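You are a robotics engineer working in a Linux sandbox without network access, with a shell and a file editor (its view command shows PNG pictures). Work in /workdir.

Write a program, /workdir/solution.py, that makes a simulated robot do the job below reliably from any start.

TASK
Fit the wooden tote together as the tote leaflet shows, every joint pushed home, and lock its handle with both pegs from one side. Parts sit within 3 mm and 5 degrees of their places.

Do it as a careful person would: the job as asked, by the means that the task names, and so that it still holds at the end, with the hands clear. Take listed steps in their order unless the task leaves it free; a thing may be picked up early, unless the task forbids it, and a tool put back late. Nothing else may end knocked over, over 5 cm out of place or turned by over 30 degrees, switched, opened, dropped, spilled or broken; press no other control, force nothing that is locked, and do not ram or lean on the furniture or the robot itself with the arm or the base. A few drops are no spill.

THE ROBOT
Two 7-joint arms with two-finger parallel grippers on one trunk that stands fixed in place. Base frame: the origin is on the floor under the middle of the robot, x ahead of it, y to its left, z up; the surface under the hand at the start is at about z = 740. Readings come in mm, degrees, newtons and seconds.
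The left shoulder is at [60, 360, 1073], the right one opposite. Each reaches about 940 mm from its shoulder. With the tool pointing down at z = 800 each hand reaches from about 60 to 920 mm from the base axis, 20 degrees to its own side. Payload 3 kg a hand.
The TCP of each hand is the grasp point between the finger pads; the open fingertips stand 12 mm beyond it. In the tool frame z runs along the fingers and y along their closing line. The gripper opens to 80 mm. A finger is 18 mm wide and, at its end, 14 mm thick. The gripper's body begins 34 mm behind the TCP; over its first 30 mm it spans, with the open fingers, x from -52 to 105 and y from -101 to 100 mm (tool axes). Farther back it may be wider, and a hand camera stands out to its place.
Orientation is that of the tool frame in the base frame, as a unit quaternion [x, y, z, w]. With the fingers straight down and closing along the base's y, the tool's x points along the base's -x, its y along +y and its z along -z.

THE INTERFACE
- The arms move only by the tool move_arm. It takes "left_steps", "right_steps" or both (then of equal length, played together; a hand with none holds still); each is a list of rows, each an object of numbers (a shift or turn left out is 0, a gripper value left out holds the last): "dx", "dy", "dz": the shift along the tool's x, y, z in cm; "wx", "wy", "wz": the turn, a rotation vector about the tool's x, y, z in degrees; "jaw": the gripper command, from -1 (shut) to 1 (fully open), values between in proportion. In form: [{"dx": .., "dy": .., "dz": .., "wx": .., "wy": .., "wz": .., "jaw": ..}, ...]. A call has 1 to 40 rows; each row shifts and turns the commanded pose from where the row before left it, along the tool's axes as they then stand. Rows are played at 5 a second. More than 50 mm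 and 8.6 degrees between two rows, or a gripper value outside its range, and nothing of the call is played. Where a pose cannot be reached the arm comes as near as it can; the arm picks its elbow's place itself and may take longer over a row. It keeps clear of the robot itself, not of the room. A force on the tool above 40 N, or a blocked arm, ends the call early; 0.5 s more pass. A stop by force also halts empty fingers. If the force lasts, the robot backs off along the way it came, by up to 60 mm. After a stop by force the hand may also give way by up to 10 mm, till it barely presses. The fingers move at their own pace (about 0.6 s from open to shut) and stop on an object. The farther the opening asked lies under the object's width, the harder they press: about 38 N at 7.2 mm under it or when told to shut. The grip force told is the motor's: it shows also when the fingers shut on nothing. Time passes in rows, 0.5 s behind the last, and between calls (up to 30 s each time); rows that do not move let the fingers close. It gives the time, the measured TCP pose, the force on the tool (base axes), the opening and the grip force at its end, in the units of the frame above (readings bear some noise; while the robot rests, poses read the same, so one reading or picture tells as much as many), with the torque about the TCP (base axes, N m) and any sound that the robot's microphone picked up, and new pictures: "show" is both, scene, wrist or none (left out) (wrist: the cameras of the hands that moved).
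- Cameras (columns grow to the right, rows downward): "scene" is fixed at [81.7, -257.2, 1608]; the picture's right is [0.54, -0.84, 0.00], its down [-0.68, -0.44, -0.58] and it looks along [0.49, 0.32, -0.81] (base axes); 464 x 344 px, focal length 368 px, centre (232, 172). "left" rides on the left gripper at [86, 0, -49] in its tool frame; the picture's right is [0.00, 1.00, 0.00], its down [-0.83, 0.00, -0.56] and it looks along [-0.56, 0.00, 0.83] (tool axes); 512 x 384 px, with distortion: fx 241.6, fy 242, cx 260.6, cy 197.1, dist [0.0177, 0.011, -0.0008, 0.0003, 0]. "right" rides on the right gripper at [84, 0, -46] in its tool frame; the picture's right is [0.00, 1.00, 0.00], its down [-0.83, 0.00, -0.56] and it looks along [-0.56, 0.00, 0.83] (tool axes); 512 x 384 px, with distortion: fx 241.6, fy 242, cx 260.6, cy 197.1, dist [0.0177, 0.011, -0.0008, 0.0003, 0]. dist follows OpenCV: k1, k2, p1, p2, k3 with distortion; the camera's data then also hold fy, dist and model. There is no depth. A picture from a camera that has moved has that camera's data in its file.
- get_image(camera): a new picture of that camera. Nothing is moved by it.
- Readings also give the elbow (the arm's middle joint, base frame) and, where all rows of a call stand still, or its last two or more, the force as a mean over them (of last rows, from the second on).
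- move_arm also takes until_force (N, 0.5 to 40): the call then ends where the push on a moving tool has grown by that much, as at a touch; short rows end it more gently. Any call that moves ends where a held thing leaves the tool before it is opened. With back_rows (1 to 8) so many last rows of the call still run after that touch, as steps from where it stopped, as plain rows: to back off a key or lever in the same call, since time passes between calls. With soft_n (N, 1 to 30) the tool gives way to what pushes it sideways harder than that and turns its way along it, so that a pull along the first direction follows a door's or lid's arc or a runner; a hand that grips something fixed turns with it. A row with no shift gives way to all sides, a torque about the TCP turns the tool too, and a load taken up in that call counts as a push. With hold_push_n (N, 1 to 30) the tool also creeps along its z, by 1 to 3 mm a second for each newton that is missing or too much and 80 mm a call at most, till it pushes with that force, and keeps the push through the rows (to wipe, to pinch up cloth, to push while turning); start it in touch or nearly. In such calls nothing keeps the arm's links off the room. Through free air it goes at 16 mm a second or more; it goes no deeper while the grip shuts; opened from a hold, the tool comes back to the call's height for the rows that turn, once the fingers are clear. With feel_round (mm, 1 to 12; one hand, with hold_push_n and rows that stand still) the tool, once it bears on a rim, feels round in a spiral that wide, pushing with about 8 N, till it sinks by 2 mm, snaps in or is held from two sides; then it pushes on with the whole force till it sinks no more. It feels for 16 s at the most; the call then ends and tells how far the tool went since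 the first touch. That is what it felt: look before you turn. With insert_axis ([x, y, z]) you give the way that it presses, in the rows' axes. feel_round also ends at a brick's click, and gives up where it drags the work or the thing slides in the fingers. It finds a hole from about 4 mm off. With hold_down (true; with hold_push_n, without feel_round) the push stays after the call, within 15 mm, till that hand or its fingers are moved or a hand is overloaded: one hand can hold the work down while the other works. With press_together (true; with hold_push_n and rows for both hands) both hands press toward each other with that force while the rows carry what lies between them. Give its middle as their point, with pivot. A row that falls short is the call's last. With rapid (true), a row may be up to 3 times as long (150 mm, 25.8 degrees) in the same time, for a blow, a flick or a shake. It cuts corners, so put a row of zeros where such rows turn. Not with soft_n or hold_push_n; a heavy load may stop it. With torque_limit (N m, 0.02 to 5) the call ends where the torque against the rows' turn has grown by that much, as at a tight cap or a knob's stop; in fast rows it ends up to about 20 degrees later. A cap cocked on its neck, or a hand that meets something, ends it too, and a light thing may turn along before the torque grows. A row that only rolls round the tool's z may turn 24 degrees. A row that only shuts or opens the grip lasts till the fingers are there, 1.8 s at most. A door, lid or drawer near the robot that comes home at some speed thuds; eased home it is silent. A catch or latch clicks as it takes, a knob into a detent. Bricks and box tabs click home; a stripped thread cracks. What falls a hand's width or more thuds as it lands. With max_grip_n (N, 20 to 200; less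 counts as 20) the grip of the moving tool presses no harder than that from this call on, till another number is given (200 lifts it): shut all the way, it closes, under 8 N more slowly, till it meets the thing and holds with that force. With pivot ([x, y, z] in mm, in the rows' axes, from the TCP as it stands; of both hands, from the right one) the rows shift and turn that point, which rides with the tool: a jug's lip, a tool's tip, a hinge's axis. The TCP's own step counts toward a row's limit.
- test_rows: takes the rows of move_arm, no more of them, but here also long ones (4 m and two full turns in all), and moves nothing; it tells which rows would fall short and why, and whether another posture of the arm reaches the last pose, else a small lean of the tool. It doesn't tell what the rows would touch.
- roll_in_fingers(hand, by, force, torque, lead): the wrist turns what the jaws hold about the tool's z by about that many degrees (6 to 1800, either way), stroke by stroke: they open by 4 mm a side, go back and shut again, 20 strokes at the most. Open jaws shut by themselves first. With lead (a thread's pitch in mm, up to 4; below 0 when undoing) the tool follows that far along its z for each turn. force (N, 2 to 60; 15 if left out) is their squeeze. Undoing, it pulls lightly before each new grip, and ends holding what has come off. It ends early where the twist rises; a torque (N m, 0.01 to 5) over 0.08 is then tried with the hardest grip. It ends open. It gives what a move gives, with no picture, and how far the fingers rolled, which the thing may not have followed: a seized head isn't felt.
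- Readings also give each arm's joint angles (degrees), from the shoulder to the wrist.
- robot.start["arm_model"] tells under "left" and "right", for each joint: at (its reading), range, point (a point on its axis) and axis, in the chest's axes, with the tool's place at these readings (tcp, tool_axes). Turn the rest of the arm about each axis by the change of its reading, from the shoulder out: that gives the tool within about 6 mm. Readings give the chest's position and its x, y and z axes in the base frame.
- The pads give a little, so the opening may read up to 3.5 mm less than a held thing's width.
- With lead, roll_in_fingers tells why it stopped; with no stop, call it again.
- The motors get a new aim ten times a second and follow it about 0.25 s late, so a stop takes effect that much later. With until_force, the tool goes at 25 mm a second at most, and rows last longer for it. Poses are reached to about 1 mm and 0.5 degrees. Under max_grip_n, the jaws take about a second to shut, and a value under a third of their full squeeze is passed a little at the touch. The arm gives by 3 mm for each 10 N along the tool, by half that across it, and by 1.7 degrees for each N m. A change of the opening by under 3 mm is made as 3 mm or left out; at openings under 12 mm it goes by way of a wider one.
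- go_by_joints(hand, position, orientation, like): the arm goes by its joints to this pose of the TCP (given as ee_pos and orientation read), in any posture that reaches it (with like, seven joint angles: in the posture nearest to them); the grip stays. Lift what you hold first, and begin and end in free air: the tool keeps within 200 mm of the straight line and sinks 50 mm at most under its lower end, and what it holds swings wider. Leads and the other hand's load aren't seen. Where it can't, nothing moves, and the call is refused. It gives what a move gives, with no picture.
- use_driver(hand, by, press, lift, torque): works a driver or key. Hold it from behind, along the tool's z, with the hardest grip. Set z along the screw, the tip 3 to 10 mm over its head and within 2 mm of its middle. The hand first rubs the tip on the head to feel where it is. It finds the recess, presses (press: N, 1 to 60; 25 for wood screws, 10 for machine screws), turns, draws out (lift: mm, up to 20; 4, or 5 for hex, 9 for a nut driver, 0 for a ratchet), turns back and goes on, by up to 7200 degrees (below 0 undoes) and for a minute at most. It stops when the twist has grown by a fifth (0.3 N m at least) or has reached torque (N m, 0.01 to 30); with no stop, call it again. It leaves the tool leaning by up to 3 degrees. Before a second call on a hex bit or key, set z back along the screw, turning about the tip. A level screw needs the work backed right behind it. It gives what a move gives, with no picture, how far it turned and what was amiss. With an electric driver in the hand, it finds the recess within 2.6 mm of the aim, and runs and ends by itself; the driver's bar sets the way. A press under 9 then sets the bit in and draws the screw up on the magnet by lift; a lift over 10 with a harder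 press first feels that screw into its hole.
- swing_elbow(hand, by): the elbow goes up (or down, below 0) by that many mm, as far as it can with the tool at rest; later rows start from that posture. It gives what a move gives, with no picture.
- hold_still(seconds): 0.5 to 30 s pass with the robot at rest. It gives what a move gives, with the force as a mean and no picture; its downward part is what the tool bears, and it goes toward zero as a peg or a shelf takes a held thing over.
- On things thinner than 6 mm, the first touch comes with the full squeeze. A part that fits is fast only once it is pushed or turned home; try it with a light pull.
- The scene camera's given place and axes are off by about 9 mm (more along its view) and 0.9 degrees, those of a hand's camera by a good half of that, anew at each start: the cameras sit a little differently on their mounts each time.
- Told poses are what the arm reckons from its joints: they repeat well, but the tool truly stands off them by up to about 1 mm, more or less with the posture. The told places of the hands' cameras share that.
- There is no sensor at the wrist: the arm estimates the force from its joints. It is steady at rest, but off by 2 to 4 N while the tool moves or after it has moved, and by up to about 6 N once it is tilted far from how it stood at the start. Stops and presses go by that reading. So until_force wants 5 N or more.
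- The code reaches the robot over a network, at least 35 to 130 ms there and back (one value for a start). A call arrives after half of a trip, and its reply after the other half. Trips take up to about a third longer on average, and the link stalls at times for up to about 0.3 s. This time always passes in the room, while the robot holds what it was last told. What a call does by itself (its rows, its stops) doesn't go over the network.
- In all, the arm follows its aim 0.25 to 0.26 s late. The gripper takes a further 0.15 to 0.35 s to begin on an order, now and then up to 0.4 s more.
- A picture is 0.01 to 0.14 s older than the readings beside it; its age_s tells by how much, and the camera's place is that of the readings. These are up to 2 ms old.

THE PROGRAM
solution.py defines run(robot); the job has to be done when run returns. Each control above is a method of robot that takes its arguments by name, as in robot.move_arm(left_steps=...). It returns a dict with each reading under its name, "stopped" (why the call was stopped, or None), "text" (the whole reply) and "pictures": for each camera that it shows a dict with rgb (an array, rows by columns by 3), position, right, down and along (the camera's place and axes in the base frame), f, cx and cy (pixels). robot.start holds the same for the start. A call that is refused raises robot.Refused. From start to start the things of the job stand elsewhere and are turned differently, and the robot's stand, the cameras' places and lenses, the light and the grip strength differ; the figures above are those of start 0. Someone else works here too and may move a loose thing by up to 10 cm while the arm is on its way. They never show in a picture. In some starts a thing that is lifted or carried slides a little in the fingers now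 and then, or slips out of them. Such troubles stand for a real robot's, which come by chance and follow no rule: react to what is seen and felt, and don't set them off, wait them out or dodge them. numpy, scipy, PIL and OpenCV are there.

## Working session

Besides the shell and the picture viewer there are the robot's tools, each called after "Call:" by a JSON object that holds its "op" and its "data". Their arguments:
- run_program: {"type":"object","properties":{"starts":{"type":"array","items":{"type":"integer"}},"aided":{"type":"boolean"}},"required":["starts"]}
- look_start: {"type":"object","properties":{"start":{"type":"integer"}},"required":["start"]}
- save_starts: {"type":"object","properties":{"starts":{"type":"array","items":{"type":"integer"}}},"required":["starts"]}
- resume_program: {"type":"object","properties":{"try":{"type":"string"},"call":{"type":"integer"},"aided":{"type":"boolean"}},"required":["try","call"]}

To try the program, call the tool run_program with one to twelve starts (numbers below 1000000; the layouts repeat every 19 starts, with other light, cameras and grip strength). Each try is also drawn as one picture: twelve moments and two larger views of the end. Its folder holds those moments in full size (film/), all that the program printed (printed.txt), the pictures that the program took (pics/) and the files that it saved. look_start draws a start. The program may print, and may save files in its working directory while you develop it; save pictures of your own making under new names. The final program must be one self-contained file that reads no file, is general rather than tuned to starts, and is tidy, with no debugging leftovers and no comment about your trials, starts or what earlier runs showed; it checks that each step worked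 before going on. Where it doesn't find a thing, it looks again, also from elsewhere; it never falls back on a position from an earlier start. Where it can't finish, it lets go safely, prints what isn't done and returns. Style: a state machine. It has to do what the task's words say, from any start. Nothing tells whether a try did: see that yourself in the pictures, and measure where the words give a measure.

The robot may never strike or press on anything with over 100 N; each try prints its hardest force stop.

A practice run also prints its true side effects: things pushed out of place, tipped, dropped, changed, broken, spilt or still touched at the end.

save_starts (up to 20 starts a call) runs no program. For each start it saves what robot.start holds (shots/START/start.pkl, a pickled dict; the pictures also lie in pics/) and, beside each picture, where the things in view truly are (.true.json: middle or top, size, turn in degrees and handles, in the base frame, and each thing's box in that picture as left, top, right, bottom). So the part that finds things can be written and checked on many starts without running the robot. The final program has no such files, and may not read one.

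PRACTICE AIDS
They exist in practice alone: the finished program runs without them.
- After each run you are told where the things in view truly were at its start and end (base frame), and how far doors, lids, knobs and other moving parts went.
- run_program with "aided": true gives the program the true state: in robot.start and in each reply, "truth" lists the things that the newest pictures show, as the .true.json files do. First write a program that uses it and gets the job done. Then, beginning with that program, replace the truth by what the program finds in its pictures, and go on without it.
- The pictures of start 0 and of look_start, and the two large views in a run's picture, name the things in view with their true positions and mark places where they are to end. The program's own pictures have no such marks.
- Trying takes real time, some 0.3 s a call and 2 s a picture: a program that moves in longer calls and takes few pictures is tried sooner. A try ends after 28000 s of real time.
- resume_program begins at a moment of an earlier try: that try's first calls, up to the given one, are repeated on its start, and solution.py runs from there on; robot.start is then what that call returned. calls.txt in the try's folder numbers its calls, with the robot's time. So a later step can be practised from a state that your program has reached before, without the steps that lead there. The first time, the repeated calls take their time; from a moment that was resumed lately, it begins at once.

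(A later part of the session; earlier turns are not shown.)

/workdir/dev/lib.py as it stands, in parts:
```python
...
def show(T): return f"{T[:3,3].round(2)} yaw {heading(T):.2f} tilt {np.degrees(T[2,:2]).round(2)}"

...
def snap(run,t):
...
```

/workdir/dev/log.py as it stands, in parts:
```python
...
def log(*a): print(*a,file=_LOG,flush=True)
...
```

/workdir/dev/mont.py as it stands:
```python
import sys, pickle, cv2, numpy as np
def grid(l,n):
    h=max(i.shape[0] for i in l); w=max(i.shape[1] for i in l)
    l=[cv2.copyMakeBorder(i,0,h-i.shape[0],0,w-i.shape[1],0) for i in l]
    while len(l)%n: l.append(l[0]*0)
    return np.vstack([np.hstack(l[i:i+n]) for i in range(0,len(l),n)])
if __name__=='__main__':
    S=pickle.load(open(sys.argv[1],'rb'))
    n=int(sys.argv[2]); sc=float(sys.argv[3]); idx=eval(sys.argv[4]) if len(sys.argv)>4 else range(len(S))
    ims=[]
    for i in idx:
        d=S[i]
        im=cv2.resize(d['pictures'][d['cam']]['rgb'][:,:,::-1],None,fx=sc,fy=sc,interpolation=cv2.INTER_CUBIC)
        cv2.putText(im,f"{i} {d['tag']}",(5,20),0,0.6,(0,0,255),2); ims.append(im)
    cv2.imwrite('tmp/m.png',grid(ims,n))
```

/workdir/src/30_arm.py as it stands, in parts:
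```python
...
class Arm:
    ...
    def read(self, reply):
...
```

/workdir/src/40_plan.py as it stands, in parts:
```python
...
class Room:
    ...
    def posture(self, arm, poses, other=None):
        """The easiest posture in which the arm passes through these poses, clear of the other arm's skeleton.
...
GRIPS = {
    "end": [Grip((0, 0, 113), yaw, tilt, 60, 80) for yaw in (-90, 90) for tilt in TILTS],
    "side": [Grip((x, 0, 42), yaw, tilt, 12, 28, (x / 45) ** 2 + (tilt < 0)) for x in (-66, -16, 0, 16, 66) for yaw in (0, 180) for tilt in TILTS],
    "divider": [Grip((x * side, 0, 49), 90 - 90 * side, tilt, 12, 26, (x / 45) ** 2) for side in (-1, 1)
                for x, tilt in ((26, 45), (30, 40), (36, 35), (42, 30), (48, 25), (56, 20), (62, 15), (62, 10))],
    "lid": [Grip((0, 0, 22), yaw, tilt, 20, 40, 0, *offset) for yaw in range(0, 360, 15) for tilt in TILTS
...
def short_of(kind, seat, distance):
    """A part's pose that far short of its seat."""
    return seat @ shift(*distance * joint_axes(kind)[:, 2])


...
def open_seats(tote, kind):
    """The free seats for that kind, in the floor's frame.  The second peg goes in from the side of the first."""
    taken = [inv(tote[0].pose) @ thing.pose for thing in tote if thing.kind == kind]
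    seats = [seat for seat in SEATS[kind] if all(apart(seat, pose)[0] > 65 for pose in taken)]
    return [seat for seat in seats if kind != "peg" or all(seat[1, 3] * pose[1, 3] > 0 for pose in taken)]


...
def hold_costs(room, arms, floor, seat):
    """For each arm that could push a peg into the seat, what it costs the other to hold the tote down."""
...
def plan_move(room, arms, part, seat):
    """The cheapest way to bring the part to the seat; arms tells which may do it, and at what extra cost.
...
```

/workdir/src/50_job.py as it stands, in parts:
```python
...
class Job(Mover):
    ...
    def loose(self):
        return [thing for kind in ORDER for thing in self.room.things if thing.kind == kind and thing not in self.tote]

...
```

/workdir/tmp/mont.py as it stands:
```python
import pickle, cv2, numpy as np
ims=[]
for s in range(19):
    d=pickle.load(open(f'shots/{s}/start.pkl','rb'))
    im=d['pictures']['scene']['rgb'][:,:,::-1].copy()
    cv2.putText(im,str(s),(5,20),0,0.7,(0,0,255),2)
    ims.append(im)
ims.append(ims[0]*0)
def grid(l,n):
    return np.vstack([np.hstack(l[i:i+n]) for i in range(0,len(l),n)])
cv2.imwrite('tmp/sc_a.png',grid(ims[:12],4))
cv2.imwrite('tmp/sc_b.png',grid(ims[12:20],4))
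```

```bash
cd /workdir; sed -n 385,475p runs/045_start78/log.txt | cut -c1-190
```

```text
     [ 2.2  1.  12.3] [ 0.59  1.56 14.43] [-7.4 -1.9  6.5] 5.2
     [ 2.2  1.  10.3] [ 0.84  1.21 13.22] [-7.2 -1.4  7.2] 6.4
     [ 2.2   1.   18.22] [ 0.87  0.93 16.66] [-7.4 -2.5 -3.6] -3.3
     [-1.1   2.   18.22] [-0.83  1.06 18.43] [-4.5 -3.5 -0.7] -0.1
     [-1.1   2.   14.72] [-0.64  1.49 17.29] [-3.6 -3.8  4.4] 4.7
     [-1.1   2.   12.72] [-0.13  1.57 15.87] [-3.4 -4.   6.2] 6.1
     [-1.1   2.   10.72] [ 0.16  1.58 13.94] [-2.9 -3.5  8.1] 7.1
     [-1.1   2.   18.94] [-1.03  1.26 17.5 ] [-3.8 -5.1 -3.7] -3.2
     [-1.1   0.   18.94] [-1.32  0.82 17.92] [-3.  -0.9 -1.2] -1.6
     [-1.1   0.   15.44] [-1.13  0.75 16.7 ] [-2.6  0.8  5.1] 3.7
     [-1.1   0.   13.44] [-0.96  0.86 15.2 ] [-2.7  1.1  7. ] 5.1
     [-1.1   0.   11.44] [-0.93  0.71 13.8 ] [-1.6  1.2  8.4] 6.3
     [-1.1  0.  18.8] [-2.23  0.16 16.22] [-3.4 -1.  -2.3] -3.7
     [ 1.1  2.  18.8] [-2.11  0.56 17.31] [-5.9 -3.3 -1.2] -2.1
     [ 1.1  2.  15.3] [-1.34  1.25 15.39] [-5.9 -2.3  3.4] 1.7
     [ 1.1  2.  13.3] [-0.93  1.43 14.82] [-5.9 -2.4  5.2] 4.0
     [ 1.1  2.  11.3] [-0.6   1.42 13.24] [-5.3 -2.   6.9] 5.2
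     [1.1 2.  9.3] [-0.27  1.22 11.04] [-4.6 -1.3  7.5] 5.3
     [ 1.1   2.   16.04] [-0.98  0.98 14.16] [-5.6 -4.7 -2.2] -2.9
     [ 0.    2.   16.04] [-1.66  1.23 15.51] [-5.2 -4.3 -0.5] -0.8
     [ 0.    2.   12.54] [-1.17  1.21 14.19] [-4.3 -2.3  4.8] 3.9
     [ 0.    2.   10.54] [-1.07  1.42 12.58] [-3.6 -1.4  6.5] 5.2
     [0.   2.   8.54] [-0.76  1.27 11.39] [-2.5 -2.5  7.4] 6.4
     [ 0.    2.   16.39] [-1.35  0.99 14.14] [-4.6 -3.6 -4.1] -4.2
     [ 2.2   2.   16.39] [-1.21  0.98 14.84] [-8.1 -2.1 -3. ] -3.0
     [ 2.2   2.   12.89] [-0.64  1.55 13.55] [-6.6 -1.6  3.3] 2.2
     [ 2.2   2.   10.89] [-0.23  1.46 12.67] [-6.3 -1.2  5.5] 4.4
     [2.2  2.   8.89] [ 0.01  1.52 10.83] [-6.  -0.7  6.2] 4.9
     [2.2  2.   6.89] [0.2  1.59 9.18] [-4.9 -1.5  6.9] 5.6
     [2.2  2.   4.89] [0.41 1.52 7.75] [-4.7 -1.4  7.3] 6.4
     [ 2.2   2.   12.75] [-0.45  0.99 10.61] [-5.8 -3.3 -2. ] -3.1
     [ 1.1   3.   12.75] [-0.97  1.11 12.6 ] [-4.3 -4.9 -0.2] -0.2
     [1.1  3.   9.25] [-0.7   1.18 11.45] [-4.2 -2.7  4.4] 4.3
     [1.1  3.   7.25] [-0.6   1.79 10.2 ] [-3.1 -2.7  6.2] 5.9
     [1.1  3.   5.25] [0.12 1.76 8.39] [-3.2 -3.1  7.2] 6.6
     [ 1.1   3.   13.39] [-1.05  1.28 11.59] [-3.9 -6.1 -2.1] -2.8
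     [ 1.1   1.   13.39] [-1.25  1.15 12.03] [-5.8 -1.7 -0.3] -1.5
     [1.1  1.   9.89] [-0.76  1.4  10.76] [-5.7 -0.1  4.1] 2.8
     [1.1  1.   7.89] [-0.1   1.28  9.74] [-6.1  0.6  5.8] 4.6
     [1.1  1.   5.89] [0.09 1.4  8.4 ] [-6.1 -1.   7.5] 6.1
     [ 1.1  1.  13.4] [-0.73  1.18 10.98] [-6.2 -3.4 -2.6] -3.7
     [-1.1  2.  13.4] [-1.55  1.39 13.15] [-4.8 -5.  -0.1] -0.3
     [-1.1  2.   9.9] [-0.96  1.59 11.83] [-3.4 -4.3  4.5] 4.1
     [-1.1  2.   7.9] [-1.    1.74 10.33] [-3.4 -3.3  6.9] 5.7
     [-1.1  2.   5.9] [-0.72  1.74  8.59] [-4.1 -2.7  7.4] 6.2
     [-1.1   2.   13.59] [-1.53  1.36 11.15] [-4.7 -6.1 -2.9] -3.8
     [ 3.3   2.   13.59] [ 0.11  2.04 11.84] [-11.7  -2.1  -2.2] -2.8
     [ 3.3   2.   10.09] [ 0.59  2.16 10.08] [-10.5  -2.3   1.9] 0.9
     [3.3  2.   6.59] [1.1  2.12 8.3 ] [-10.2  -2.8   4.8] 4.0
     [3.3  2.   4.59] [1.84 2.25 6.28] [-9.7 -3.3  5.5] 4.3
     [3.3  2.   2.59] [1.96 2.31 4.65] [-9.1 -3.7  5.9] 4.8
     [3.3  2.   0.59] [2.46 2.15 2.82] [-9.1 -3.8  6.3] 5.2
     [ 3.3   2.   -1.41] [2.32 1.86 1.14] [-9.  -3.1  7.5] 6.1
     [3.3  2.   0.14] [2.16 1.92 1.22] [-8.6 -4.3  4.9] 3.4
== release t=820.7 real=1388
== check t=833.2 real=1406
  tote m 0.40/436 [-0.2 11.6 -0.2  1.6  0.1  5.8] true-est [-0.5 -1.4 -0.4]
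Trouble: the tote is not where it was
== recover t=834.3 real=1408
== search t=842.6 real=1412
  find floor m 0.81/3722 [ 0.9  0.6 -1.1 -1.1 -0.1  0.7] true-est [-0.2 -0.2  0.7]
  find long stand m 0.82/862 [-0.1  1.3 -0.   0.  -0.   0.3] 
  find short stand m 0.91/2247 [ 0.   0.6 -0.2 -0.   0.  -0. ] true-est [0.  0.1 1.1]
  find peg rest m 0.86/1357 [ 0.2 -0.5 -0.1 -0.   0.  -0.3] true-est [-0.2  0.3 -0.1]
  see peg 92 m 0.00/0 [-0.  0.  0.  0.  0.  0.] true-est [-6.2  5.4 -6.6]
  hunt peg 24 87 m 0.62/56 [ 4.5 -0.9 -8.1  7.6  6.9 11.9] [375.1  214.12 875.54] yaw -50.00 tilt [-6.35 -0.35] true-est [-11.5   7.    4. ]
  lump [550. 250. 785.]
  hunt peg 16 93 m 0.54/135 [ 94.8 171.7 -83.4 -54.9  -7.2 151.8] [560.79 259.21 781.07] yaw 108.64 tilt [-30.19  -0.11] true-est [-176.7  -73.3  107.8]
  lump [440. 170. 805.]
  hunt peg 16 96 m 0.54/144 [-32.5 152.4 -13.   38.5  13.6  29.2] [427.47 177.68 786.82] yaw 145.58 tilt [-28.03  -0.08] true-est [-33.3  15.2 101.2]
  lump [ 670. -240.  830.]
  hunt peg 16 99 m 0.36/298 [-362.9  266.8 -232.4   69.7  -91.2   53.6] [ 631.87 -285.37  761.35] yaw 105.82 tilt [50.67 -0.18] true-est [-147.   237.3  -21.3]
  see peg 92 m 0.83/542 [ 0.4 -0.1  0.9  0.  -0.4 -0.2] true-est [ 0.9 -0.2 -0.7]
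  find floor m 0.80/8093 [-0.1 -0.6  0.3 -0.4 -0.1  0.1] true-est [-0.  -0.7  0.4]
  find long stand m 0.81/1856 [-0.   0.2 -0.2  0.  -0.  -0. ] 
  find short stand m 0.88/4057 [ 0.   0.2  0.3 -0.  -0.  -0. ] true-est [0.2 0.1 0.8]
  find peg rest m 0.86/2413 [-0.2  0.  -0.2  0.   0.  -0.1] true-est [0.  0.3 0. ]
  see peg 107 m 0.43/171 [ 3.8 -3.4 -5.9  0.   0.9  2.6] true-est [-5.8  9.8 -0.4]
  hunt peg 24 87 m 0.86/208 [-13.3  -1.1  -2.7  -2.3  -4.7   2.1] [364.88 224.66 875.42] yaw -57.75 tilt [ 3.54 -0.12] true-est [ 1.1 -1.7  0.2]
  hunt peg 1 108 m 0.69/219 [-0.1 -0.2 -0.2  6.1 -0.5 -0. ] [364.67 224.66 875.18] yaw -57.79 tilt [ 4.07 -0.02] true-est [ 1.4 -1.7  0.2]
  lump [420. 195. 785.]
  hunt peg 16 111 m 0.51/143 [ 42.8  27.8 -95.5 -21.9 -20.5   2.7] [414.53 197.63 782.93] yaw -50.77 tilt [22.92  0.03] true-est [-49.6  22.3  85.1]
  lump [540. 265. 785.]
  hunt peg 16 114 m 0.57/121 [   6.7  153.2   -9.4 -156.3   -1.5   54.3] [539.46 286.85 777.04] yaw -45.15 tilt [-13.9   0. ] true-est [-176.9  -67.4  105.4]
  lump [ 740. -315.  800.]
  hunt peg 16 117 m 0.38/319 [ 604.7 -287.6  133.9   10.4 -121.5   53.2] [ 772.2  -354.94  760.17] yaw 115.76 tilt [49.09 -0.18] true-est [-285.2  306.5  -19.4]
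  see peg 107 m 0.82/917 [ 0.2 -0.1 -0.1  0.   0.1 -0. ] true-est [ 1.  -0.2 -0.4]
Trouble: the peg is not found
== recover t=1120.7 real=1723
== search t=1137.5 real=1738
  find floor m 0.81/3735 [ 0.1 -0.1  0.1 -0.   0.  -0. ] true-est [ 0.1 -0.7  0.3]
```

```bash
cd /workdir; grep -n "^==" runs/045_start78/log.txt | sed -n 55,85p | tr '\n' ';' | cut -c1-1500; echo; awk 'NR>=255 && NR<=384' runs/045_start78/log.txt | cut -c1-150
```

```text
245:== fetch t=505.5 real=820;250:== bring t=524.8 real=843;251:== align t=530.9 real=854;261:== insert t=542.1 real=873;274:== release t=561.8 real=921;275:== check t=565.1 real=925;278:== press t=566.2 real=927;282:== check t=581.4 real=940;285:== press t=582.5 real=942;289:== check t=595.1 real=954;292:== choose t=596.1 real=956;294:== fetch t=596.1 real=959;299:== bring t=619.7 real=982;300:== align t=624.8 real=988;311:== pin t=655.4 real=1048;439:== release t=820.7 real=1388;440:== check t=833.2 real=1406;443:== recover t=834.3 real=1408;444:== search t=842.6 real=1412;473:== recover t=1120.7 real=1723;474:== search t=1137.5 real=1738;504:== recover t=1457.3 real=2045;505:== search t=1473.6 real=2052;534:== recover t=1748.0 real=2275;535:== search t=1763.6 real=2283;565:== recover t=2071.4 real=2558;566:== search t=2087.7 real=2567;596:== recover t=2382.4 real=2866;597:== search t=2398.4 real=2876;619:== choose t=2577.7 real=3054;620:== press t=2577.7 real=3054;

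  tote m 0.84/795 [-0.2 -0.1 -0.7  0.3  0.1 -0. ] true-est [-1.   0.1  0.7]
  askew [-0.5   0.39  0.59  0.34  0.53 -0.39]
  in hand 74 m 0.96/106 [ 1.   0.1  0.8 -0.   0.4 -0.1] 25.8
  tote m 0.84/1061 [-0.2 -0.2 -0.6  0.4  0.1 -0. ] true-est [-0.9  0.   0.6]
  askew [ 0.2  -0.04 -0.52  0.19 -0.15  0.16]
    from [-0.24  0.3  32.98]
== insert t=542.1 real=873
    roll (-3.5, -3.5, -3.5, 4.5, -5, 22) [-3.22  2.15 33.09] [ 1.  -1.2 -1.2]
    roll (-3.5, 0, -3.5, 4.5, -5, 22) [-2.51  0.92 34.08] [ 0.5  0.8 -1.5]
    roll (2.5, 0, -3.5, 4.5, -5, 22) [ 2.99  1.13 33.49] [-3.1 -1.1 -1.8]
    roll (2.5, 0.3, -3.5, 4.5, 4.5, 22) [ 2.8   0.31 29.09] [-0.6  1.3 -1.7]
    roll (2.5, 1, 1, 4.5, 4.5, 22) [ 2.71 -1.24 29.  ] [-1.2  2.5 -1. ]
    roll (1.5, 4.2, 4.2, 7, 7, 0) [ 1.34 -3.72 24.01] [ 0.6  1.8 -0.8]
    roll (0, 0, 0, 7, 7, 0) [ 0.28 -0.01 23.19] [ 1.1 -1.1 -2.9]
    roll (0, 0, 0, 12, 12, 0) [ 0.42 -0.22 18.39] [ 0.6 -1.5 -2.2]
  in hand 75 m 0.90/106 [ 1.1  0.1  0.7 -0.   0.3 -0.1] 25.8
     [0. 0. 2.] [ 0.45 -0.1   2.29] [ 0.5 -0.8  0.4] 0.5
     [ 0.  0. -8.] [-0.49  0.12  0.39] [ 3.4 -6.3 21.1] 18.5
     [0. 0. 0.] [0.28 0.21 0.49] [ 0.5 -0.8  0.5] 0.7
== release t=561.8 real=921
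== check t=565.1 real=925
  tote m 0.82/713 [ 0.2 -1.  -0.4 -0.3  0.1  0.2] true-est [-0.3 -0.9  0.4]
  seated 76 m 0.88/186 [ 0.3 -0.4  1.8  0.1 -0.7  0. ] true-est [ 1.   0.6 -1.4] short 3.5 
== press t=566.2 real=927
  press left
    STOP left stopped in row 6 (left hand): the force on the tool changed by as much as was asked; the commanded pose now lies on the row's line, as f
    pressed [-0.92 -0.58  0.84] [ 1.2  1.4 -1.2]
== check t=581.4 real=940
  tote m 0.82/739 [ 0.9  0.5 -0.6 -0.  -0.1  0. ] true-est [0.3 0.1 0.6]
  seated 77 m 0.96/162 [-2.   0.1  1.9  0.1  1.5  0. ] true-est [-0.7  0.1 -1.3] short 5.3 
== press t=582.5 real=942
  press left
    STOP left stopped in row 6 (left hand): the force on the tool changed by as much as was asked; the commanded pose now lies on the row's line, as f
    pressed [-0.49  0.82  0.8 ] [-1.6  1.7 -0.3]
== check t=595.1 real=954
  tote m 0.76/906 [-0.7  0.3 -0.1  0.1  0.   0. ] true-est [-0.4 -0.   0.1]
  seated 78 m 0.88/218 [ 0.   0.4 -0.6 -1.   0.4  0.2] true-est [0.6 1.1 0.8] short 0.3 
== choose t=596.1 real=956
choose peg right 5.7 ((-13.5, 0, 0), 180, 0, 0, 0) 0
== fetch t=596.1 real=959
  see peg 79 m 0.81/118 [ 0.4 -0.3  0.8  0.   0.6 -0.1] true-est [ 0.9  0.4 -0.3]
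  see peg 80 m 0.75/236 [-0.1  0.3 -0.5  0.  -0.5 -0.1] true-est [0.9 0.2 0.1]
  gap 16.8 [ 0.1 -0.8  0.9]
  in hand 81 m 0.75/103 [ 0.6  0.1  0.5 -0.  -1.9  0.5] 16.8
== bring t=619.7 real=982
== align t=624.8 real=988
  in hand 82 m 0.77/103 [ 0.5  0.2 -0.3 -0.  -3.3  0.4] 16.8
  tote m 0.83/290 [-0.2 -0.6  0.6  0.   0.2 -0.2] true-est [-0.4 -0.7 -0.6]
  hold 4.3 [540.33 271.53 908.07] yaw 27.14 tilt [-46.82   0.  ]
  bears 10.3 [ 1.   4.5 25.3] -1.4
  fork 83 m 0.52/54 [-1.  -2.5  0.   0.   0.  -0. ]
  in hand 84 m 0.78/103 [ 0.5  0.   0.9 -0.  -1.8  0.3] 16.8
  askew [ 0.5  -0.55 -0.42 -0.04 -1.37 -0.26]
  in hand 85 m 0.71/107 [1.3 0.2 8.9 0.  6.2 0.1] 16.8
  askew [ 0.73  0.46 -7.91  0.08 -7.78  0.1 ]
    from [-0.18  0.22 66.61]
== pin t=655.4 real=1048
     [ 0.  0. 67.] [-0.18  0.18 66.75] [-0.  -0.3 -0.1] -0.3
     [ 0.  0. 65.] [ 0.32  0.2  64.6 ] [-0.5 -0.4  0.3] -0.2
     [ 0.  0. 63.] [-0.38  0.14 62.72] [-0.4 -0.8  0.4] -0.1
     [ 0.  0. 61.] [-0.18  0.35 60.93] [-0.6 -0.5  0.8] 0.3
     [ 0.  0. 59.] [-0.08  0.41 58.43] [-1.   0.2  0.2] -0.5
     [ 0.  0. 57.] [-0.56  0.27 56.61] [-1.4  0.7  0.5] -0.1
     [ 0.   0.  53.5] [-0.26 -0.3  53.53] [-1.2  2.   0.4] 0.2
     [ 0.  0. 50.] [-0.16 -0.15 50.75] [-1.2  1.   3.7] 2.5
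     [ 0.  0. 48.] [ 0.28  0.02 49.53] [-0.2  1.7  4.6] 3.7
     [ 0.  0. 46.] [ 0.67 -0.04 47.61] [-0.6  1.3  4.7] 3.9
     [ 0.  0. 44.] [ 0.47  0.03 46.44] [0.  1.2 6. ] 5.3
     [ 0.  0. 42.] [ 0.58 -0.35 44.43] [-0.4  1.4  6.6] 5.6
     [ 0.  0. 40.] [ 0.97 -0.32 42.24] [-0.5  0.8  5.9] 5.0
     [ 0.  0. 38.] [ 0.97 -0.16 40.59] [-0.5  0.1  6. ] 5.5
     [ 0.  0. 36.] [ 1.1  -0.4  38.78] [-0.6  0.5  6.3] 5.8
     [ 0.  0. 34.] [ 0.89 -0.26 36.49] [0.6 0.8 6.7] 5.7
     [ 0.  0. 32.] [ 0.88 -0.31 34.79] [0.1 0.7 6.6] 5.9
     [ 0.  0. 30.] [ 0.88 -0.28 32.87] [-0.1  0.2  7. ] 6.2
     [ 0.  0. 28.] [ 0.58 -0.48 30.73] [-0.3  0.2  7. ] 6.0
     [ 0.  0. 26.] [ 0.17 -0.29 28.29] [-0.9  0.3  8.5] 6.3
     [ 0.    0.   33.29] [-1.4  -0.78 31.73] [-4.4 -1.6 -3. ] -3.0
     [-1.1   0.   33.29] [-2.22  0.03 32.6 ] [-3.9 -0.2 -1. ] -1.2
     [-1.1   0.   29.79] [-1.13  0.28 30.92] [-2.5 -0.3  2.6] 2.4
     [-1.1   0.   27.79] [-0.94  0.26 29.16] [-2.8  0.8  4.3] 3.4
     [-1.1   0.   25.79] [-0.94  0.34 28.44] [-2.2  0.9  5.4] 5.2
     [-1.1   0.   23.79] [-0.44  0.5  26.75] [-1.9  0.9  6.3] 6.0
     [-1.1   0.   21.79] [-0.63  0.4  25.01] [-2.8  1.4  7.1] 6.6
     [-1.1   0.   30.01] [-2.2  -0.01 28.19] [-3.9 -1.  -3.3] -3.4
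     [ 1.1   0.   30.01] [-1.86  0.31 28.83] [-8.7 -0.4 -3.9] -3.1
     [ 1.1   0.   26.51] [-0.61  0.59 26.95] [-6.8  1.4  1.2] 1.0
     [ 1.1   0.   23.01] [ 0.15  0.62 25.29] [-6.   1.5  4.1] 4.2
     [ 1.1   0.   21.01] [ 0.24  0.29 23.28] [-5.6  2.2  5.5] 4.9
     [ 1.1   0.   19.01] [ 0.67  0.01 21.39] [-6.1  1.5  6.3] 5.4
     [ 1.1   0.   17.01] [ 0.84  0.57 20.55] [-5.7  0.4  7.2] 7.0
     [ 1.1   0.   25.55] [-0.43 -0.25 23.15] [-4.7 -1.6 -2.1] -3.4
     [ 0.    1.   25.55] [-1.13  0.17 24.62] [-3.8 -2.7 -1.9] -1.8
     [ 0.    1.   22.05] [-0.42  0.65 23.13] [-3.5 -1.1  2.7] 2.4
     [ 0.    1.   20.05] [-0.04  0.95 21.95] [-3.5 -1.3  4.8] 4.2
     [ 0.    1.   18.05] [-0.32  0.81 20.57] [-3.3 -1.   6.6] 5.7
     [ 0.    1.   16.05] [ 0.08  0.76 19.37] [-3.1 -1.6  7.1] 6.7
     [ 0.    1.   24.37] [-1.4   0.38 22.37] [-4.  -3.1 -3.5] -3.6
     [-1.1   1.   24.37] [-2.31  0.35 23.42] [-3.5 -2.8 -1.8] -1.8
     [-1.1   1.   20.87] [-1.23  0.86 21.75] [-2.8 -0.5  3. ] 2.3
     [-1.1   1.   18.87] [-1.16  1.06 20.42] [-3.  -0.8  4.5] 3.7
     [-1.1   1.   16.87] [-0.94  1.06 19.53] [-2.4 -0.8  6. ] 5.5
     [-1.1   1.   14.87] [-0.63  1.   17.85] [-3.5 -0.2  7.2] 6.4
     [-1.1   1.   22.85] [-1.63  0.36 20.78] [-4.7 -3.2 -3.2] -3.6
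     [ 1.1   1.   22.85] [-1.81  0.76 21.85] [-8.1 -2.7 -2.2] -2.0
     [ 1.1   1.   19.35] [-0.59  1.29 20.02] [-7.7 -1.4  3.3] 2.2
     [ 1.1   1.   17.35] [-0.29  1.15 19.31] [-7.2 -2.   5.4] 4.5
     [ 1.1   1.   15.35] [ 0.11  1.07 17.39] [-7.1 -0.9  6.1] 4.9
     [ 1.1   1.   13.35] [ 0.34  1.21 16.52] [-5.9 -2.1  6.8] 6.4
     [ 1.1   1.   11.35] [ 0.56  0.99 14.36] [-4.8 -1.4  7.6] 6.6
     [ 1.1   1.   19.36] [-0.13  0.73 17.55] [-5.5 -4.6 -2.9] -3.2
     [ 0.    2.   19.36] [-0.71  0.97 18.9 ] [-3.4 -6.3 -1.9] -1.4
     [ 0.    2.   15.86] [-0.38  1.49 17.76] [-3.4 -4.7  4. ] 3.8
     [ 0.    2.   13.86] [-0.31  1.46 16.88] [-3.8 -2.9  6. ] 5.9
     [ 0.    2.   11.86] [-0.08  1.5  15.79] [-2.9 -3.4  7.2] 7.4
     [ 0.    2.   20.79] [-0.91  1.01 18.77] [-3.2 -4.6 -2.9] -3.4
     [ 0.    0.   20.79] [-1.04  0.59 19.33] [-4.5  0.2 -1.6] -2.2
     [ 0.    0.   17.29] [-0.86  0.72 18.68] [-4.8  0.3  3.1] 2.9
     [ 0.    0.   15.29] [-0.84  0.8  17.71] [-3.4  0.8  5.7] 5.1
     [ 0.    0.   13.29] [-0.37  0.64 15.9 ] [-3.5  0.1  7. ] 5.9
     [ 0.   0.  20.9] [-1.3   0.15 18.13] [-4.  -1.1 -3.2] -4.3
     [-2.2  1.  20.9] [-2.73  0.29 20.02] [-1.4 -2.4 -0.6] -1.1
     [-2.2  1.  17.4] [-2.33  0.64 18.49] [-2.1 -1.3  3.8] 2.9
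     [-2.2  1.  15.4] [-1.84  1.03 17.52] [-2.6 -0.5  5.3] 4.7
     [-2.2  1.  13.4] [-1.44  0.71 16.68] [-2.4 -0.6  6.6] 6.4
     [-2.2  1.  11.4] [-1.34  1.22 14.8 ] [-2.4 -1.1  8.1] 7.3
     [-2.2  1.  19.8] [-2.7   0.46 17.9 ] [-2.5 -2.8 -2.6] -3.1
     [ 2.2  1.  19.8] [-1.29  0.9  18.38] [-10.3  -1.7  -1.1] -1.9
     [ 2.2  1.  16.3] [-0.08  1.26 17.05] [-8.3 -1.4  3.3] 2.3
     [ 2.2  1.  14.3] [ 0.29  1.18 15.86] [-8.  -0.9  5. ] 3.9
```

```bash
cd /workdir/dev; cat t7.py; python t7.py 2 1.5 045_start78:82 045_start78:83 045_start78:84 045_start78:85; sed -n 596,680p ../runs/045_start78/log.txt | cut -c1-160 | grep -v "find \|lump\|hunt"
```

```text
from lib import *
def pic(run,i,k=2):
    V,A=load('/workdir/runs/'+run); v=V[i]; v.arm.mount=v.d['mount']; T=[Thing(k_,p) for k_,p in v.d['things']]
    return draw(v,T,k,label=f'{run} {i}')
if __name__=='__main__': cv2.imwrite('../tmp/m.png',grid([pic(a.split(':')[0],int(a.split(':')[1]),float(sys.argv[2])) for a in sys.argv[3:]],int(sys.argv[1])))
== recover t=2382.4 real=2866
== search t=2398.4 real=2876
  see peg 266 m 0.00/0 [-0.  0.  0.  0.  0.  0.] true-est [-6.2  5.4 -6.6]
  see peg 266 m 0.81/533 [ 0.   0.1  0.  -0.  -0.7 -0. ] true-est [ 1.1 -0.4 -0.8]
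  see peg 281 m 0.51/167 [ 4.2 -3.6 -6.5 -0.   1.   2.4] true-est [-5.7 10.3  0.3]
  see peg 281 m 0.83/909 [-0.1 -0.1 -0.1 -0.   0.4 -0.1] true-est [ 1.3 -0.3 -0.3]
== choose t=2577.7 real=3054
== press t=2577.7 real=3054
  press right
  hold 3.3 [523.4  253.25 907.05] yaw 4.21 tilt [-46.89   0.21]
  bears 8.8 [-1.5  3.  25.2] -0.9
    STOP right stopped in row 24 (right hand): the force on the tool changed by as much as was asked; the commanded pose now lies on the row's line, as far alon
    pressed [ 1.19  0.05 -0.01] [-2.2  0.4 -0.5]
== check t=2616.9 real=3100
  tote m 0.74/527 [ 0.  0.  0.  0. -0. -0.] true-est [-0.4 -1.3 -0.4]
  fork 285 m 0.79/216 [ 0.5 -0.1  0.   0.   0.   0. ]
  seated 285 m 0.95/41 [-0. -0.  0. -0.  0. -0.] true-est [ 0.8 -0.8 -1.1] short -0.6 TRUE short -0 end [ 0.1 -0.  -0. ]
== choose t=2618.0 real=3102
Trouble: there is no way to bring the peg
== recover t=2618.0 real=3103
== search t=2628.0 real=3108
  see peg 291 m 0.83/541 [ 0.1  0.   0.3  0.   0.3 -0.1] true-est [ 1.1 -0.1 -0.6]
== choose t=2683.4 real=3144
Trouble: there is no way to bring the peg
== recover t=2683.4 real=3145
== search t=2692.3 real=3152
  see peg 300 m 0.82/539 [-0.   0.   0.4 -0.  -0.   0.3] true-est [ 1.1 -0.2 -0.7]
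== choose t=2748.3 real=3195
Trouble: there is no way to bring the peg
== recover t=2748.3 real=3196
== search t=2757.1 real=3203
  see peg 309 m 0.79/541 [ 0.   0.3  0.9  0.  -0.5  0.4] true-est [ 1.  -0.3 -1.1]
== choose t=2812.8 real=3254
Trouble: there is no way to bring the peg
== recover t=2812.8 real=3255
== finish t=2821.9 real=3262
END 2821.9
```

View /workdir/tmp/m.png

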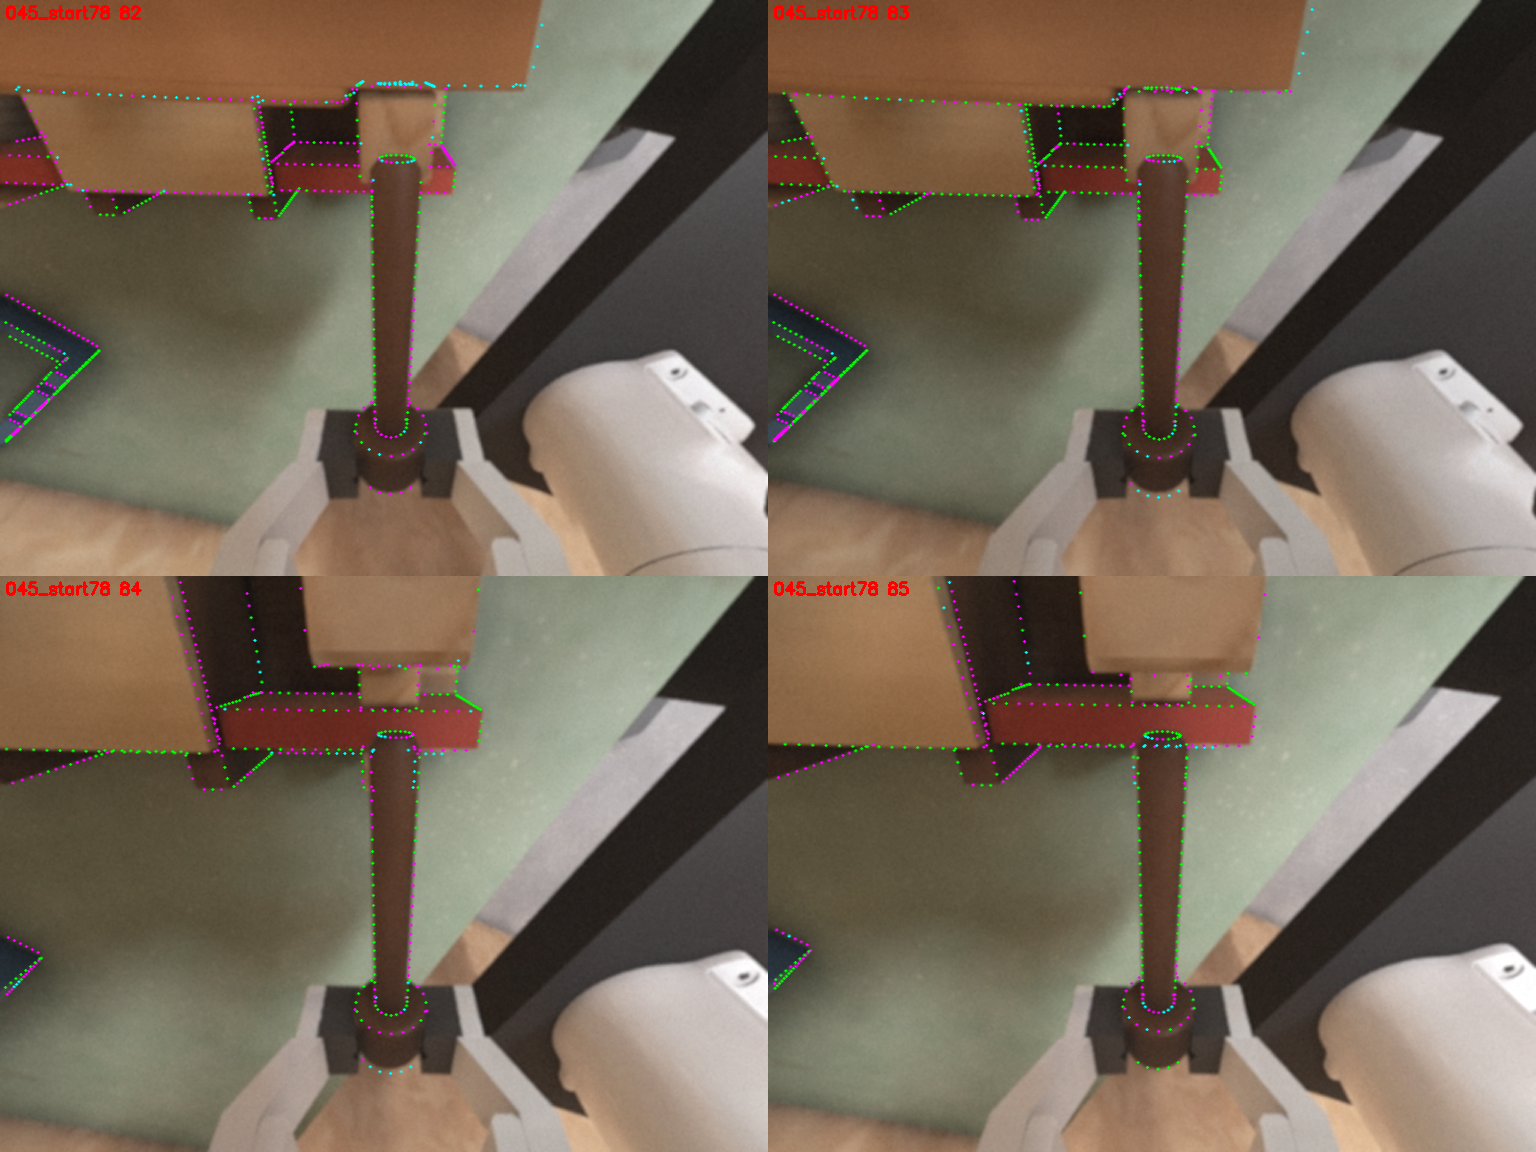

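```bash
cd /workdir; cat > dev/t30.py <<'E'
import re,glob,sys
for d in sorted(glob.glob('/workdir/runs/0*')):
    if int(d.split('/')[-1][:3])<int(sys.argv[1]): continue
    try: L=open(d+'/log.txt').read().split('== ')
    except: continue
    out=[]
    for s in L:
        if s.startswith('pin'):
            R=[[float(x) for x in re.findall(r'-?\d+\.?\d*',l)] for l in s.split('\n') if l.startswith('     [')]
            back=[round(R[i][5]) for i in range(1,len(R)-1) if R[i+1][2]>R[i][2]+3]
            out.append(f"{len(R)}:{back[:12]} f>4:{sum(r[8]>4 for r in R)}")
    if out: print(d.split('/')[-1],' | '.join(out))
E
python dev/t30.py 34; grep -B28 -m1 "Trouble" runs/045_start70/log.txt | cut -c1-130; grep -n "Trouble" runs/045_start70/log.txt
```

```text
040_start42 40:[] f>4:16
041_start42 40:[] f>4:3 | 51:[60, 59, -5] f>4:5
042_start53 30:[-3] f>4:10 | 26:[-3] f>4:2
042_start55 28:[-5] f>4:3 | 26:[] f>4:2
042_start58 30:[-3] f>4:2 | 30:[] f>4:0
045_start66 27:[] f>4:3 | 26:[] f>4:1
045_start70 27:[] f>4:3 | 28:[] f>4:3
045_start77 27:[] f>4:3 | 26:[] f>4:2
045_start78 127:[28, 25, 21, 19, 18, 14, 16, 16, 15, 13, 14, 14] f>4:71
     [ 0.   0.4 19. ] [ 0.09  0.16 20.55] [-0.7 -1.3  6.8] 4.8
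     [ 0.   0.4 31. ] [-0.07  0.14 30.19] [ 1.4  0.5 -0. ] -0.8
  in hand 49 m 0.89/41 [ 1.2 -0.3 -1.   0.  -0.5 -0.1] 11.8
     [ 0.  -0.4 24.3] [-0.3  -0.17 23.38] [ 0.2 -1.6  0.7] -0.6
     [ 0.  -0.4 19. ] [-0.03 -0.32 20.94] [-1.1 -2.4  6.3] 4.9
     [ 0.  -0.4 31. ] [-0.02 -0.09 30.08] [ 0.4  0.4 -1.3] -1.5
  in hand 50 m 0.93/43 [ 2.1 -0.2 -1.3  0.  -0.8 -0.3] 11.8
     [ 1.6  0.  24.3] [ 3.36 -0.1  28.54] [ 0.2 -2.1 11.5] 9.7
     [ 1.6  0.  31. ] [ 1.96 -0.02 30.5 ] [ 1.1  0.  -0.5] -0.7
  in hand 51 m 0.91/43 [ 1.9 -0.2 -1.3  0.   0.3 -0.2] 11.8
     [-1.6  0.  24.3] [-1.28  0.31 23.62] [ 0.8 -0.3  0.1] -0.6
     [-1.6  0.  19. ] [-0.8   0.05 21.1 ] [-0.1 -0.9  6.6] 5.2
     [-1.6  0.  31. ] [-1.47 -0.07 29.86] [ 1.5 -0.4 -1.1] -1.7
  in hand 52 m 0.88/43 [ 2.  -0.2 -1.3  0.   0.4 -0.2] 11.8
     [ 0.8  0.4 24.3] [ 0.21  0.54 23.55] [ 0.6 -0.   0.2] -0.7
     [ 0.8  0.4 19. ] [ 0.44  0.35 21.31] [-2.1 -1.7  7.5] 5.9
     [ 0.8  0.4 31. ] [ 0.39  0.32 30.62] [-0.6  0.2 -0.5] -0.6
  in hand 53 m 0.88/43 [ 2.  -0.2 -1.3  0.   1.2 -0.2] 11.8
     [-0.8 -0.4 24.3] [-0.65 -0.29 23.37] [-0.1 -0.8 -0.3] -1.1
     [-0.8 -0.4 19. ] [-0.82 -0.32 21.11] [-2.7 -1.8  7.2] 5.5
     [-0.8 -0.4 31. ] [-0.57 -0.03 30.23] [ 0.7 -1.4 -1.5] -1.5
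  in hand 54 m 0.86/43 [ 1.9 -0.2 -1.3  0.   1.3 -0.1] 11.8
     [ 2.4  0.  24.3] [ 3.14 -0.2  28.51] [-0.2 -2.4  8.2] 8.1
     [ 2.4  0.  31. ] [ 2.96 -0.15 30.26] [ 1.  -1.8 -2.4] -1.9
  in hand 55 m 0.93/41 [ 1.4 -0.2 -1.2  0.   2.5 -0.2] 11.8
     [-2.4  0.  24.3] [-1.67  0.1  25.76] [3.1 0.7 3.2] 3.0
     [-2.4  0.  31. ] [-2.09 -0.4  29.81] [1.  0.6 0.6] -0.9
  in hand 56 m 0.98/41 [ 1.8 -0.3 -1.3 -0.   2.8 -0.1] 11.8
Trouble: the divider did not go in
207:Trouble: the divider did not go in
```

```bash
cd /workdir; sed -n '150,179p;207,262p' runs/045_start70/log.txt | cut -c1-130 | grep -v "see \|find "
```

```text
== fetch t=297.6 real=601
  gap 11.8 [-0.2 -1.7  1.5]
  in hand 43 m 0.98/43 [-2.  -0.2 -0.1  0.  -0.6 -0.1] 11.8
  stand m 0.69/309 [-0.5 -0.5 -0.  -0.1 -0.3  0. ]
== bring t=321.7 real=626
== align t=326.1 real=635
  in hand 44 m 0.88/41 [-3.7 -0.3 -0.4  0.  -0.6 -0.1] 11.8
  tote m 0.87/570 [-0.5  0.4 -1.1 -0.1 -0.1  0. ] true-est [0.8 0.7 1.1]
  in hand 45 m 0.90/42 [-2.4 -0.3  0.1  0.  -0.6 -0.1] 11.8
  tote m 0.83/963 [-0.4  0.5 -1.1 -0.  -0.2  0. ] true-est [0.7 0.6 1.1]
  askew [-1.64 -0.52  0.35  0.17 -0.01 -0.14]
    from [ 0.08 -0.22 59.15]
== insert t=332.8 real=646
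     [ 6.   0.  52.3] [ 6.29 -0.28 51.75] [-0.8  0.8 -1. ] -1.0
     [ 6.  0. 47.] [ 6.57 -0.24 46.65] [ 1.4 -0.3 -0.4] -0.5
     [ 0.   0.  24.3] [ 1.25  0.11 25.99] [ 1.  -0.9  3.5] 3.4
     [ 0.  0. 31.] [-0.18 -0.16 30.05] [ 0.1 -0.3 -0.8] -1.3
  in hand 46 m 0.92/41 [-0.2 -0.2 -0.6  0.  -0.6 -0.2] 11.8
     [ 0.8  0.  24.3] [ 0.9  -0.08 23.74] [-1.4 -0.6  0.2] -0.5
     [ 0.8  0.  19. ] [ 0.95  0.03 20.15] [-2.  -1.   4.4] 3.2
     [ 0.8  0.  31. ] [ 0.71  0.19 30.14] [ 0.7 -0.4  0.4] -0.7
  in hand 47 m 0.94/41 [ 0.6 -0.2 -0.8  0.  -0.6 -0.2] 11.8
     [-0.8  0.  24.3] [-0.62 -0.22 23.9 ] [ 1.9 -1.  -0.5] -0.6
     [-0.8  0.  19. ] [-0.2  -0.15 20.4 ] [-0.1 -0.9  4.7] 3.6
     [-0.8  0.  31. ] [-0.61 -0.2  30.2 ] [1.  0.9 0.1] -0.8
  in hand 48 m 0.92/41 [ 0.5 -0.2 -0.8  0.  -0.2 -0.1] 11.8
     [ 0.   0.4 24.3] [-0.07  0.12 23.89] [ 1.  -0.7  0.7] -0.1
     [ 0.   0.4 19. ] [ 0.09  0.16 20.55] [-0.7 -1.3  6.8] 4.8
Trouble: the divider did not go in
== recover t=392.1 real=765
== search t=402.5 real=783
  in hand 57 m 0.96/41 [-0.5 -0.3 -0.5 -0.   3.2 -0. ] 11.8
  in hand 58 m 0.99/41 [-1.2 -0.2 -0.4 -0.   3.9 -0.1] 11.8
  in hand 59 m 0.96/41 [-2.7 -0.4  0.2 -0.   4.  -0. ] 11.8
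== choose t=431.5 real=841
choose divider left 3.9 ((62, 0, 49), 0, 10, 0, 0) 23
== bring t=431.5 real=842
== align t=440.3 real=859
  in hand 63 m 0.89/41 [-2.9 -0.3  0.1 -0.   4.  -0. ] 11.8
  tote m 0.81/470 [ 0.3  0.5 -1.  -0.2  0.  -0. ] true-est [ 0.6 -0.   1. ]
  in hand 64 m 0.87/41 [-2.5 -0.3 -0.1 -0.   3.9 -0.1] 11.8
  tote m 0.77/773 [ 0.1  0.5 -1.  -0.2  0.1 -0. ] true-est [0.7 0.  1. ]
  askew [ 0.2  -0.41  0.73  0.14  0.19  0.12]
    from [-0.04  0.24 59.43]
== insert t=446.9 real=871
     [ 6.   0.  52.3] [ 6.17  0.13 52.11] [ 0.3 -0.8 -0.7] -0.5
     [ 6.  0. 47.] [ 5.93  0.17 46.91] [ 0.4  0.4 -1.2] -0.7
     [ 0.   0.  24.3] [ 0.82  0.08 26.2 ] [ 2.4 -0.5  2.2] 2.9
     [ 0.  0. 31.] [ 0.34 -0.26 30.63] [ 0.8  0.2 -2.1] -1.4
  in hand 65 m 0.82/41 [-1.7 -0.2 -0.2 -0.   4.4 -0.1] 11.8
     [ 0.8  0.  24.3] [ 1.26 -0.25 23.99] [ 1.4  0.  -1.8] -1.2
     [ 0.8  0.  19. ] [ 1.24 -0.12 19.74] [1.5 0.1 0.1] 0.8
     [ 0.8  0.  23. ] [ 1.2  -0.33 22.69] [ 2.3 -0.9 -2. ] -1.3
== release t=458.9 real=896
== check t=462.1 real=899
  tote m 0.77/453 [-0.1  0.2 -0.9 -0.   0.2  0. ] true-est [ 0.9 -0.1  0.9]
  seated 66 m 0.96/62 [ 0.3 -0.  -0.3  0.1 -0.3 -0. ] true-est [-0.1  0.4  1.3] short 0.1 
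== choose t=463.1 real=901
choose divider left 6.8 ((62, 0, 49), 0, 10, 0, 0) 23
== fetch t=463.1 real=901
  gap 11.8 [-0.4 -1.4  0.4]
  in hand 69 m 0.95/43 [-1.9 -0.3 -0.   0.  -0.2 -0.1] 11.8
  stand m 0.82/416 [-0.8  1.  -0.4  0.1 -0.1  0. ]
== bring t=480.9 real=926
== align t=485.3 real=935
  in hand 70 m 0.90/41 [-3.5 -0.3  0.1  0.   0.  -0.1] 11.8
  tote m 0.85/606 [ 0.   0.4 -0.5  0.2 -0.2  0. ] true-est [ 1.  -0.4  0.5]
  in hand 71 m 0.92/43 [-2.5 -0.3  0.3  0.   0.1 -0.1] 11.8
  tote m 0.83/1039 [-0.1  0.4 -0.6  0.2 -0.2  0.1] true-est [ 1.1 -0.4  0.6]
  askew [-1.16 -0.8  -0.29  0.28 -0.43  0.07]
  in hand 72 m 0.95/43 [-2.2 -0.3  0.1  0.  -0.2 -0.1] 11.8
  tote m 0.82/1455 [-0.1  0.4 -0.6  0.2 -0.2  0.1] true-est [ 1.1 -0.4  0.6]
  askew [-0.27 -0.27 -0.07  0.06  0.63  0.08]
```

```bash
cd /workdir/dev; cat lib.py | head -70; cat ed.py; cat > t31.py <<'E'
from lib import *
J=snap('045_start78',2618.0)
if isinstance(J,tuple): J=J[0]
room,arms,floor=J.room,J.arms,J.tote[0].pose
print(show(floor))
part=J.loose()[0]
for seat in open_seats(J.tote,'peg'):
    S=floor@seat; print(show(S))
    print({a.hand:c for a,c in hold_costs(room,arms,floor,S).items()})
    for a in arms:
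        print(a.hand,plan_move(room,{a:0},part,S)[0])
        tool=min(GRIPS["peg"], key=lambda grip: grip.cost).tool
        print('  post',room.posture(a,[short_of("peg", S, 64) @ tool, S @ tool]))
E
python t31.py
```

```text
import glob, pickle, sys, time
exec(''.join(open(f).read() for f in sorted(glob.glob('/workdir/src/*.py'))))
from mont import grid
np.set_printoptions(precision=2,suppress=True,linewidth=200)
_A=np.radians(34.23)
M0=np.eye(4); M0[:3,:3]=np.array([[0,1,0],[-np.cos(_A),0,-np.sin(_A)],[-np.sin(_A),0,np.cos(_A)]]).T; M0[:3,3]=86,0,-49.3
class FakeArm:
    def __init__(s,name): s.name=name; s.mount=M0.copy(); s.told_mount=M0.copy(); s.pose=np.eye(4); s.load=None
def oldviews(path,arms):
    out=[]
    for d in pickle.load(open(path,'rb')):
        if 'tcp' not in d: out.append(None); continue
        p=d['pictures'][d['cam']]; u,_,vt=np.linalg.svd(np.array([p['right'],p['down'],p['along']]).T)
        T=np.eye(4); T[:3,:3]=u@vt@M0[:3,:3].T; T[:3,3]=d['tcp'][0]
        gap=d['last'][d['cam']+'_finger_gap'] if 'last' in d else 80
        v=View(arms[d['cam']],p,T,gap); v.d=d; out.append(v)
    return out
def draw(view,things,k=2,others=None,label=None):
    im=cv2.resize(view.rgb[:,:,::-1],None,fx=k,fy=k,interpolation=cv2.INTER_CUBIC)
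    tones=view.tones
    for t in things:
        P,W=visible_edges(view,t,list(things)+list(others or []))
        if not len(P): continue
        T=t.place(view); uv=view.project(apply(T,P))[0]; al=view.project(apply(T,P+W))[0]-uv
        off,c=find_edges(tones,uv,unit(al)[:,::-1]*(-1,1),2)
        for p,o,cc in zip(uv,off,c):
            col=(0,255,0) if abs(o)<0.6 and cc>3 else ((255,255,0) if cc<=3 else (255,0,255))
            cv2.circle(im,tuple((((p+.5)*k-.5)*16).astype(int)),14 if k>1 else 8,col,-1,cv2.LINE_AA,4)
    if label: cv2.putText(im,label,(5,18),0,0.55,(0,0,255),2)
    return im
def rect(v,T,w,h,k=6,plane='xz',gain=1.0):
    from v0 import ticks
    a,b=np.meshgrid(np.arange(-w*k,w*k+1)/k,np.arange(h[1]*k,h[0]*k-1,-1)/k)
    P=np.zeros((a.size,3)); P[:,'xyz'.index(plane[0])]=a.ravel(); P[:,'xyz'.index(plane[1])]=b.ravel()
    uv=v.pixels(apply(inv(v.camera)@T,P)).reshape(*a.shape,2).astype(np.float32)
    return ticks(cv2.remap(v.rgb[:,:,::-1].copy(),uv[...,0],uv[...,1],cv2.INTER_CUBIC),w,h,k,gain)
def at(x,y,z,yaw): return shift(x,y,z)@turn(Z,yaw)
def show(T): return f"{T[:3,3].round(2)} yaw {heading(T):.2f} tilt {np.degrees(T[2,:2]).round(2)}"

def load(path):
    D=pickle.load(open(path+'/views.pkl','rb')); arms={}; V=[]
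    for d in D:
        if d['hand'] not in arms:
            a=arms[d['hand']]=FakeArm(d['hand']); a.hand=d['hand']; a.told_mount=d['told']; a.mount=d['told'].copy()
        if d['picture']['rgb'].ndim<3: d['picture']['rgb']=cv2.imdecode(d['picture']['rgb'],1)
        v=View(arms[d['hand']],d['picture'],d['tool'],d['gap']); v.d=d; V.append(v)
    return V,arms
def sheet(V,n=4,k=1.0,path='/workdir/tmp/m.png'):
    ims=[]
    for i,v in enumerate(V):
        im=cv2.resize(v.rgb[:,:,::-1],None,fx=k,fy=k,interpolation=cv2.INTER_AREA if k<1 else cv2.INTER_CUBIC); cv2.putText(im,str(i),(5,18),0,.6,(0,0,255),2); ims.append(im)
    cv2.imwrite(path,grid(ims,n))
def ortho(V,z=740,xs=(250,1200),ys=(-600,950),res=2.5):
    gx,gy=np.meshgrid(np.arange(xs[1],xs[0],-res),np.arange(ys[1],ys[0],-res),indexing='ij')
    P=np.c_[gx.ravel(),gy.ravel(),np.full(gx.size,z)]
    out=np.zeros((gx.size,3),np.uint8); best=np.full(gx.size,-1.)
    for v in V:
        uv,ok=v.project(P); q=unit(v.camera[:3,3]-P)[:,2]*ok
        m=ok&(q>best); best[m]=q[m]; i=uv[m].round().astype(int); out[m]=v.rgb[i[:,1],i[:,0],::-1]
    im=out.reshape(*gx.shape,3).copy()
    for x in range(300,1200,100): cv2.putText(im,str(x),(0,int((xs[1]-x)/res)+4),0,.35,(0,255,255),1); cv2.line(im,(28,int((xs[1]-x)/res)),(im.shape[1],int((xs[1]-x)/res)),(0,160,160),1) if x%200==0 else 0
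    for y in range(-400,1000,200): cv2.putText(im,str(y),(int((ys[1]-y)/res)-10,im.shape[0]-4),0,.35,(0,255,255),1); cv2.line(im,(int((ys[1]-y)/res),0),(int((ys[1]-y)/res),im.shape[0]-15),(0,160,160),1)
    return im
import json
def truth(s):
    out={}
    for f in glob.glob(f'/workdir/shots/{s%19}/pics/*.true.json'):
        for t in json.load(open(f))['things']: out[(t['name'],tuple(t['centre']))]=t
    return list(out.values())
def true_scene(s):
def sub(p,a,b):
    p='/workdir/'+p; s=open(p).read(); assert s.count(a)==1,(p,a,s.count(a)); open(p,'w').write(s.replace(a,b))
def between(p,a,b,new):
    p='/workdir/'+p; s=open(p).read(); i=s.index(a); j=s.index(b,i) if b else len(s); open(p,'w').write(s[:i]+new+s[j:])
[482.4  226.69 758.01] yaw -145.51 tilt [-0. -0.]
[547.84 308.04 878.01] yaw -55.51 tilt [-0.  0.]
{}
left 2.6771101260697807
  post (inf, None)
right 100.0
  post (inf, None)
```

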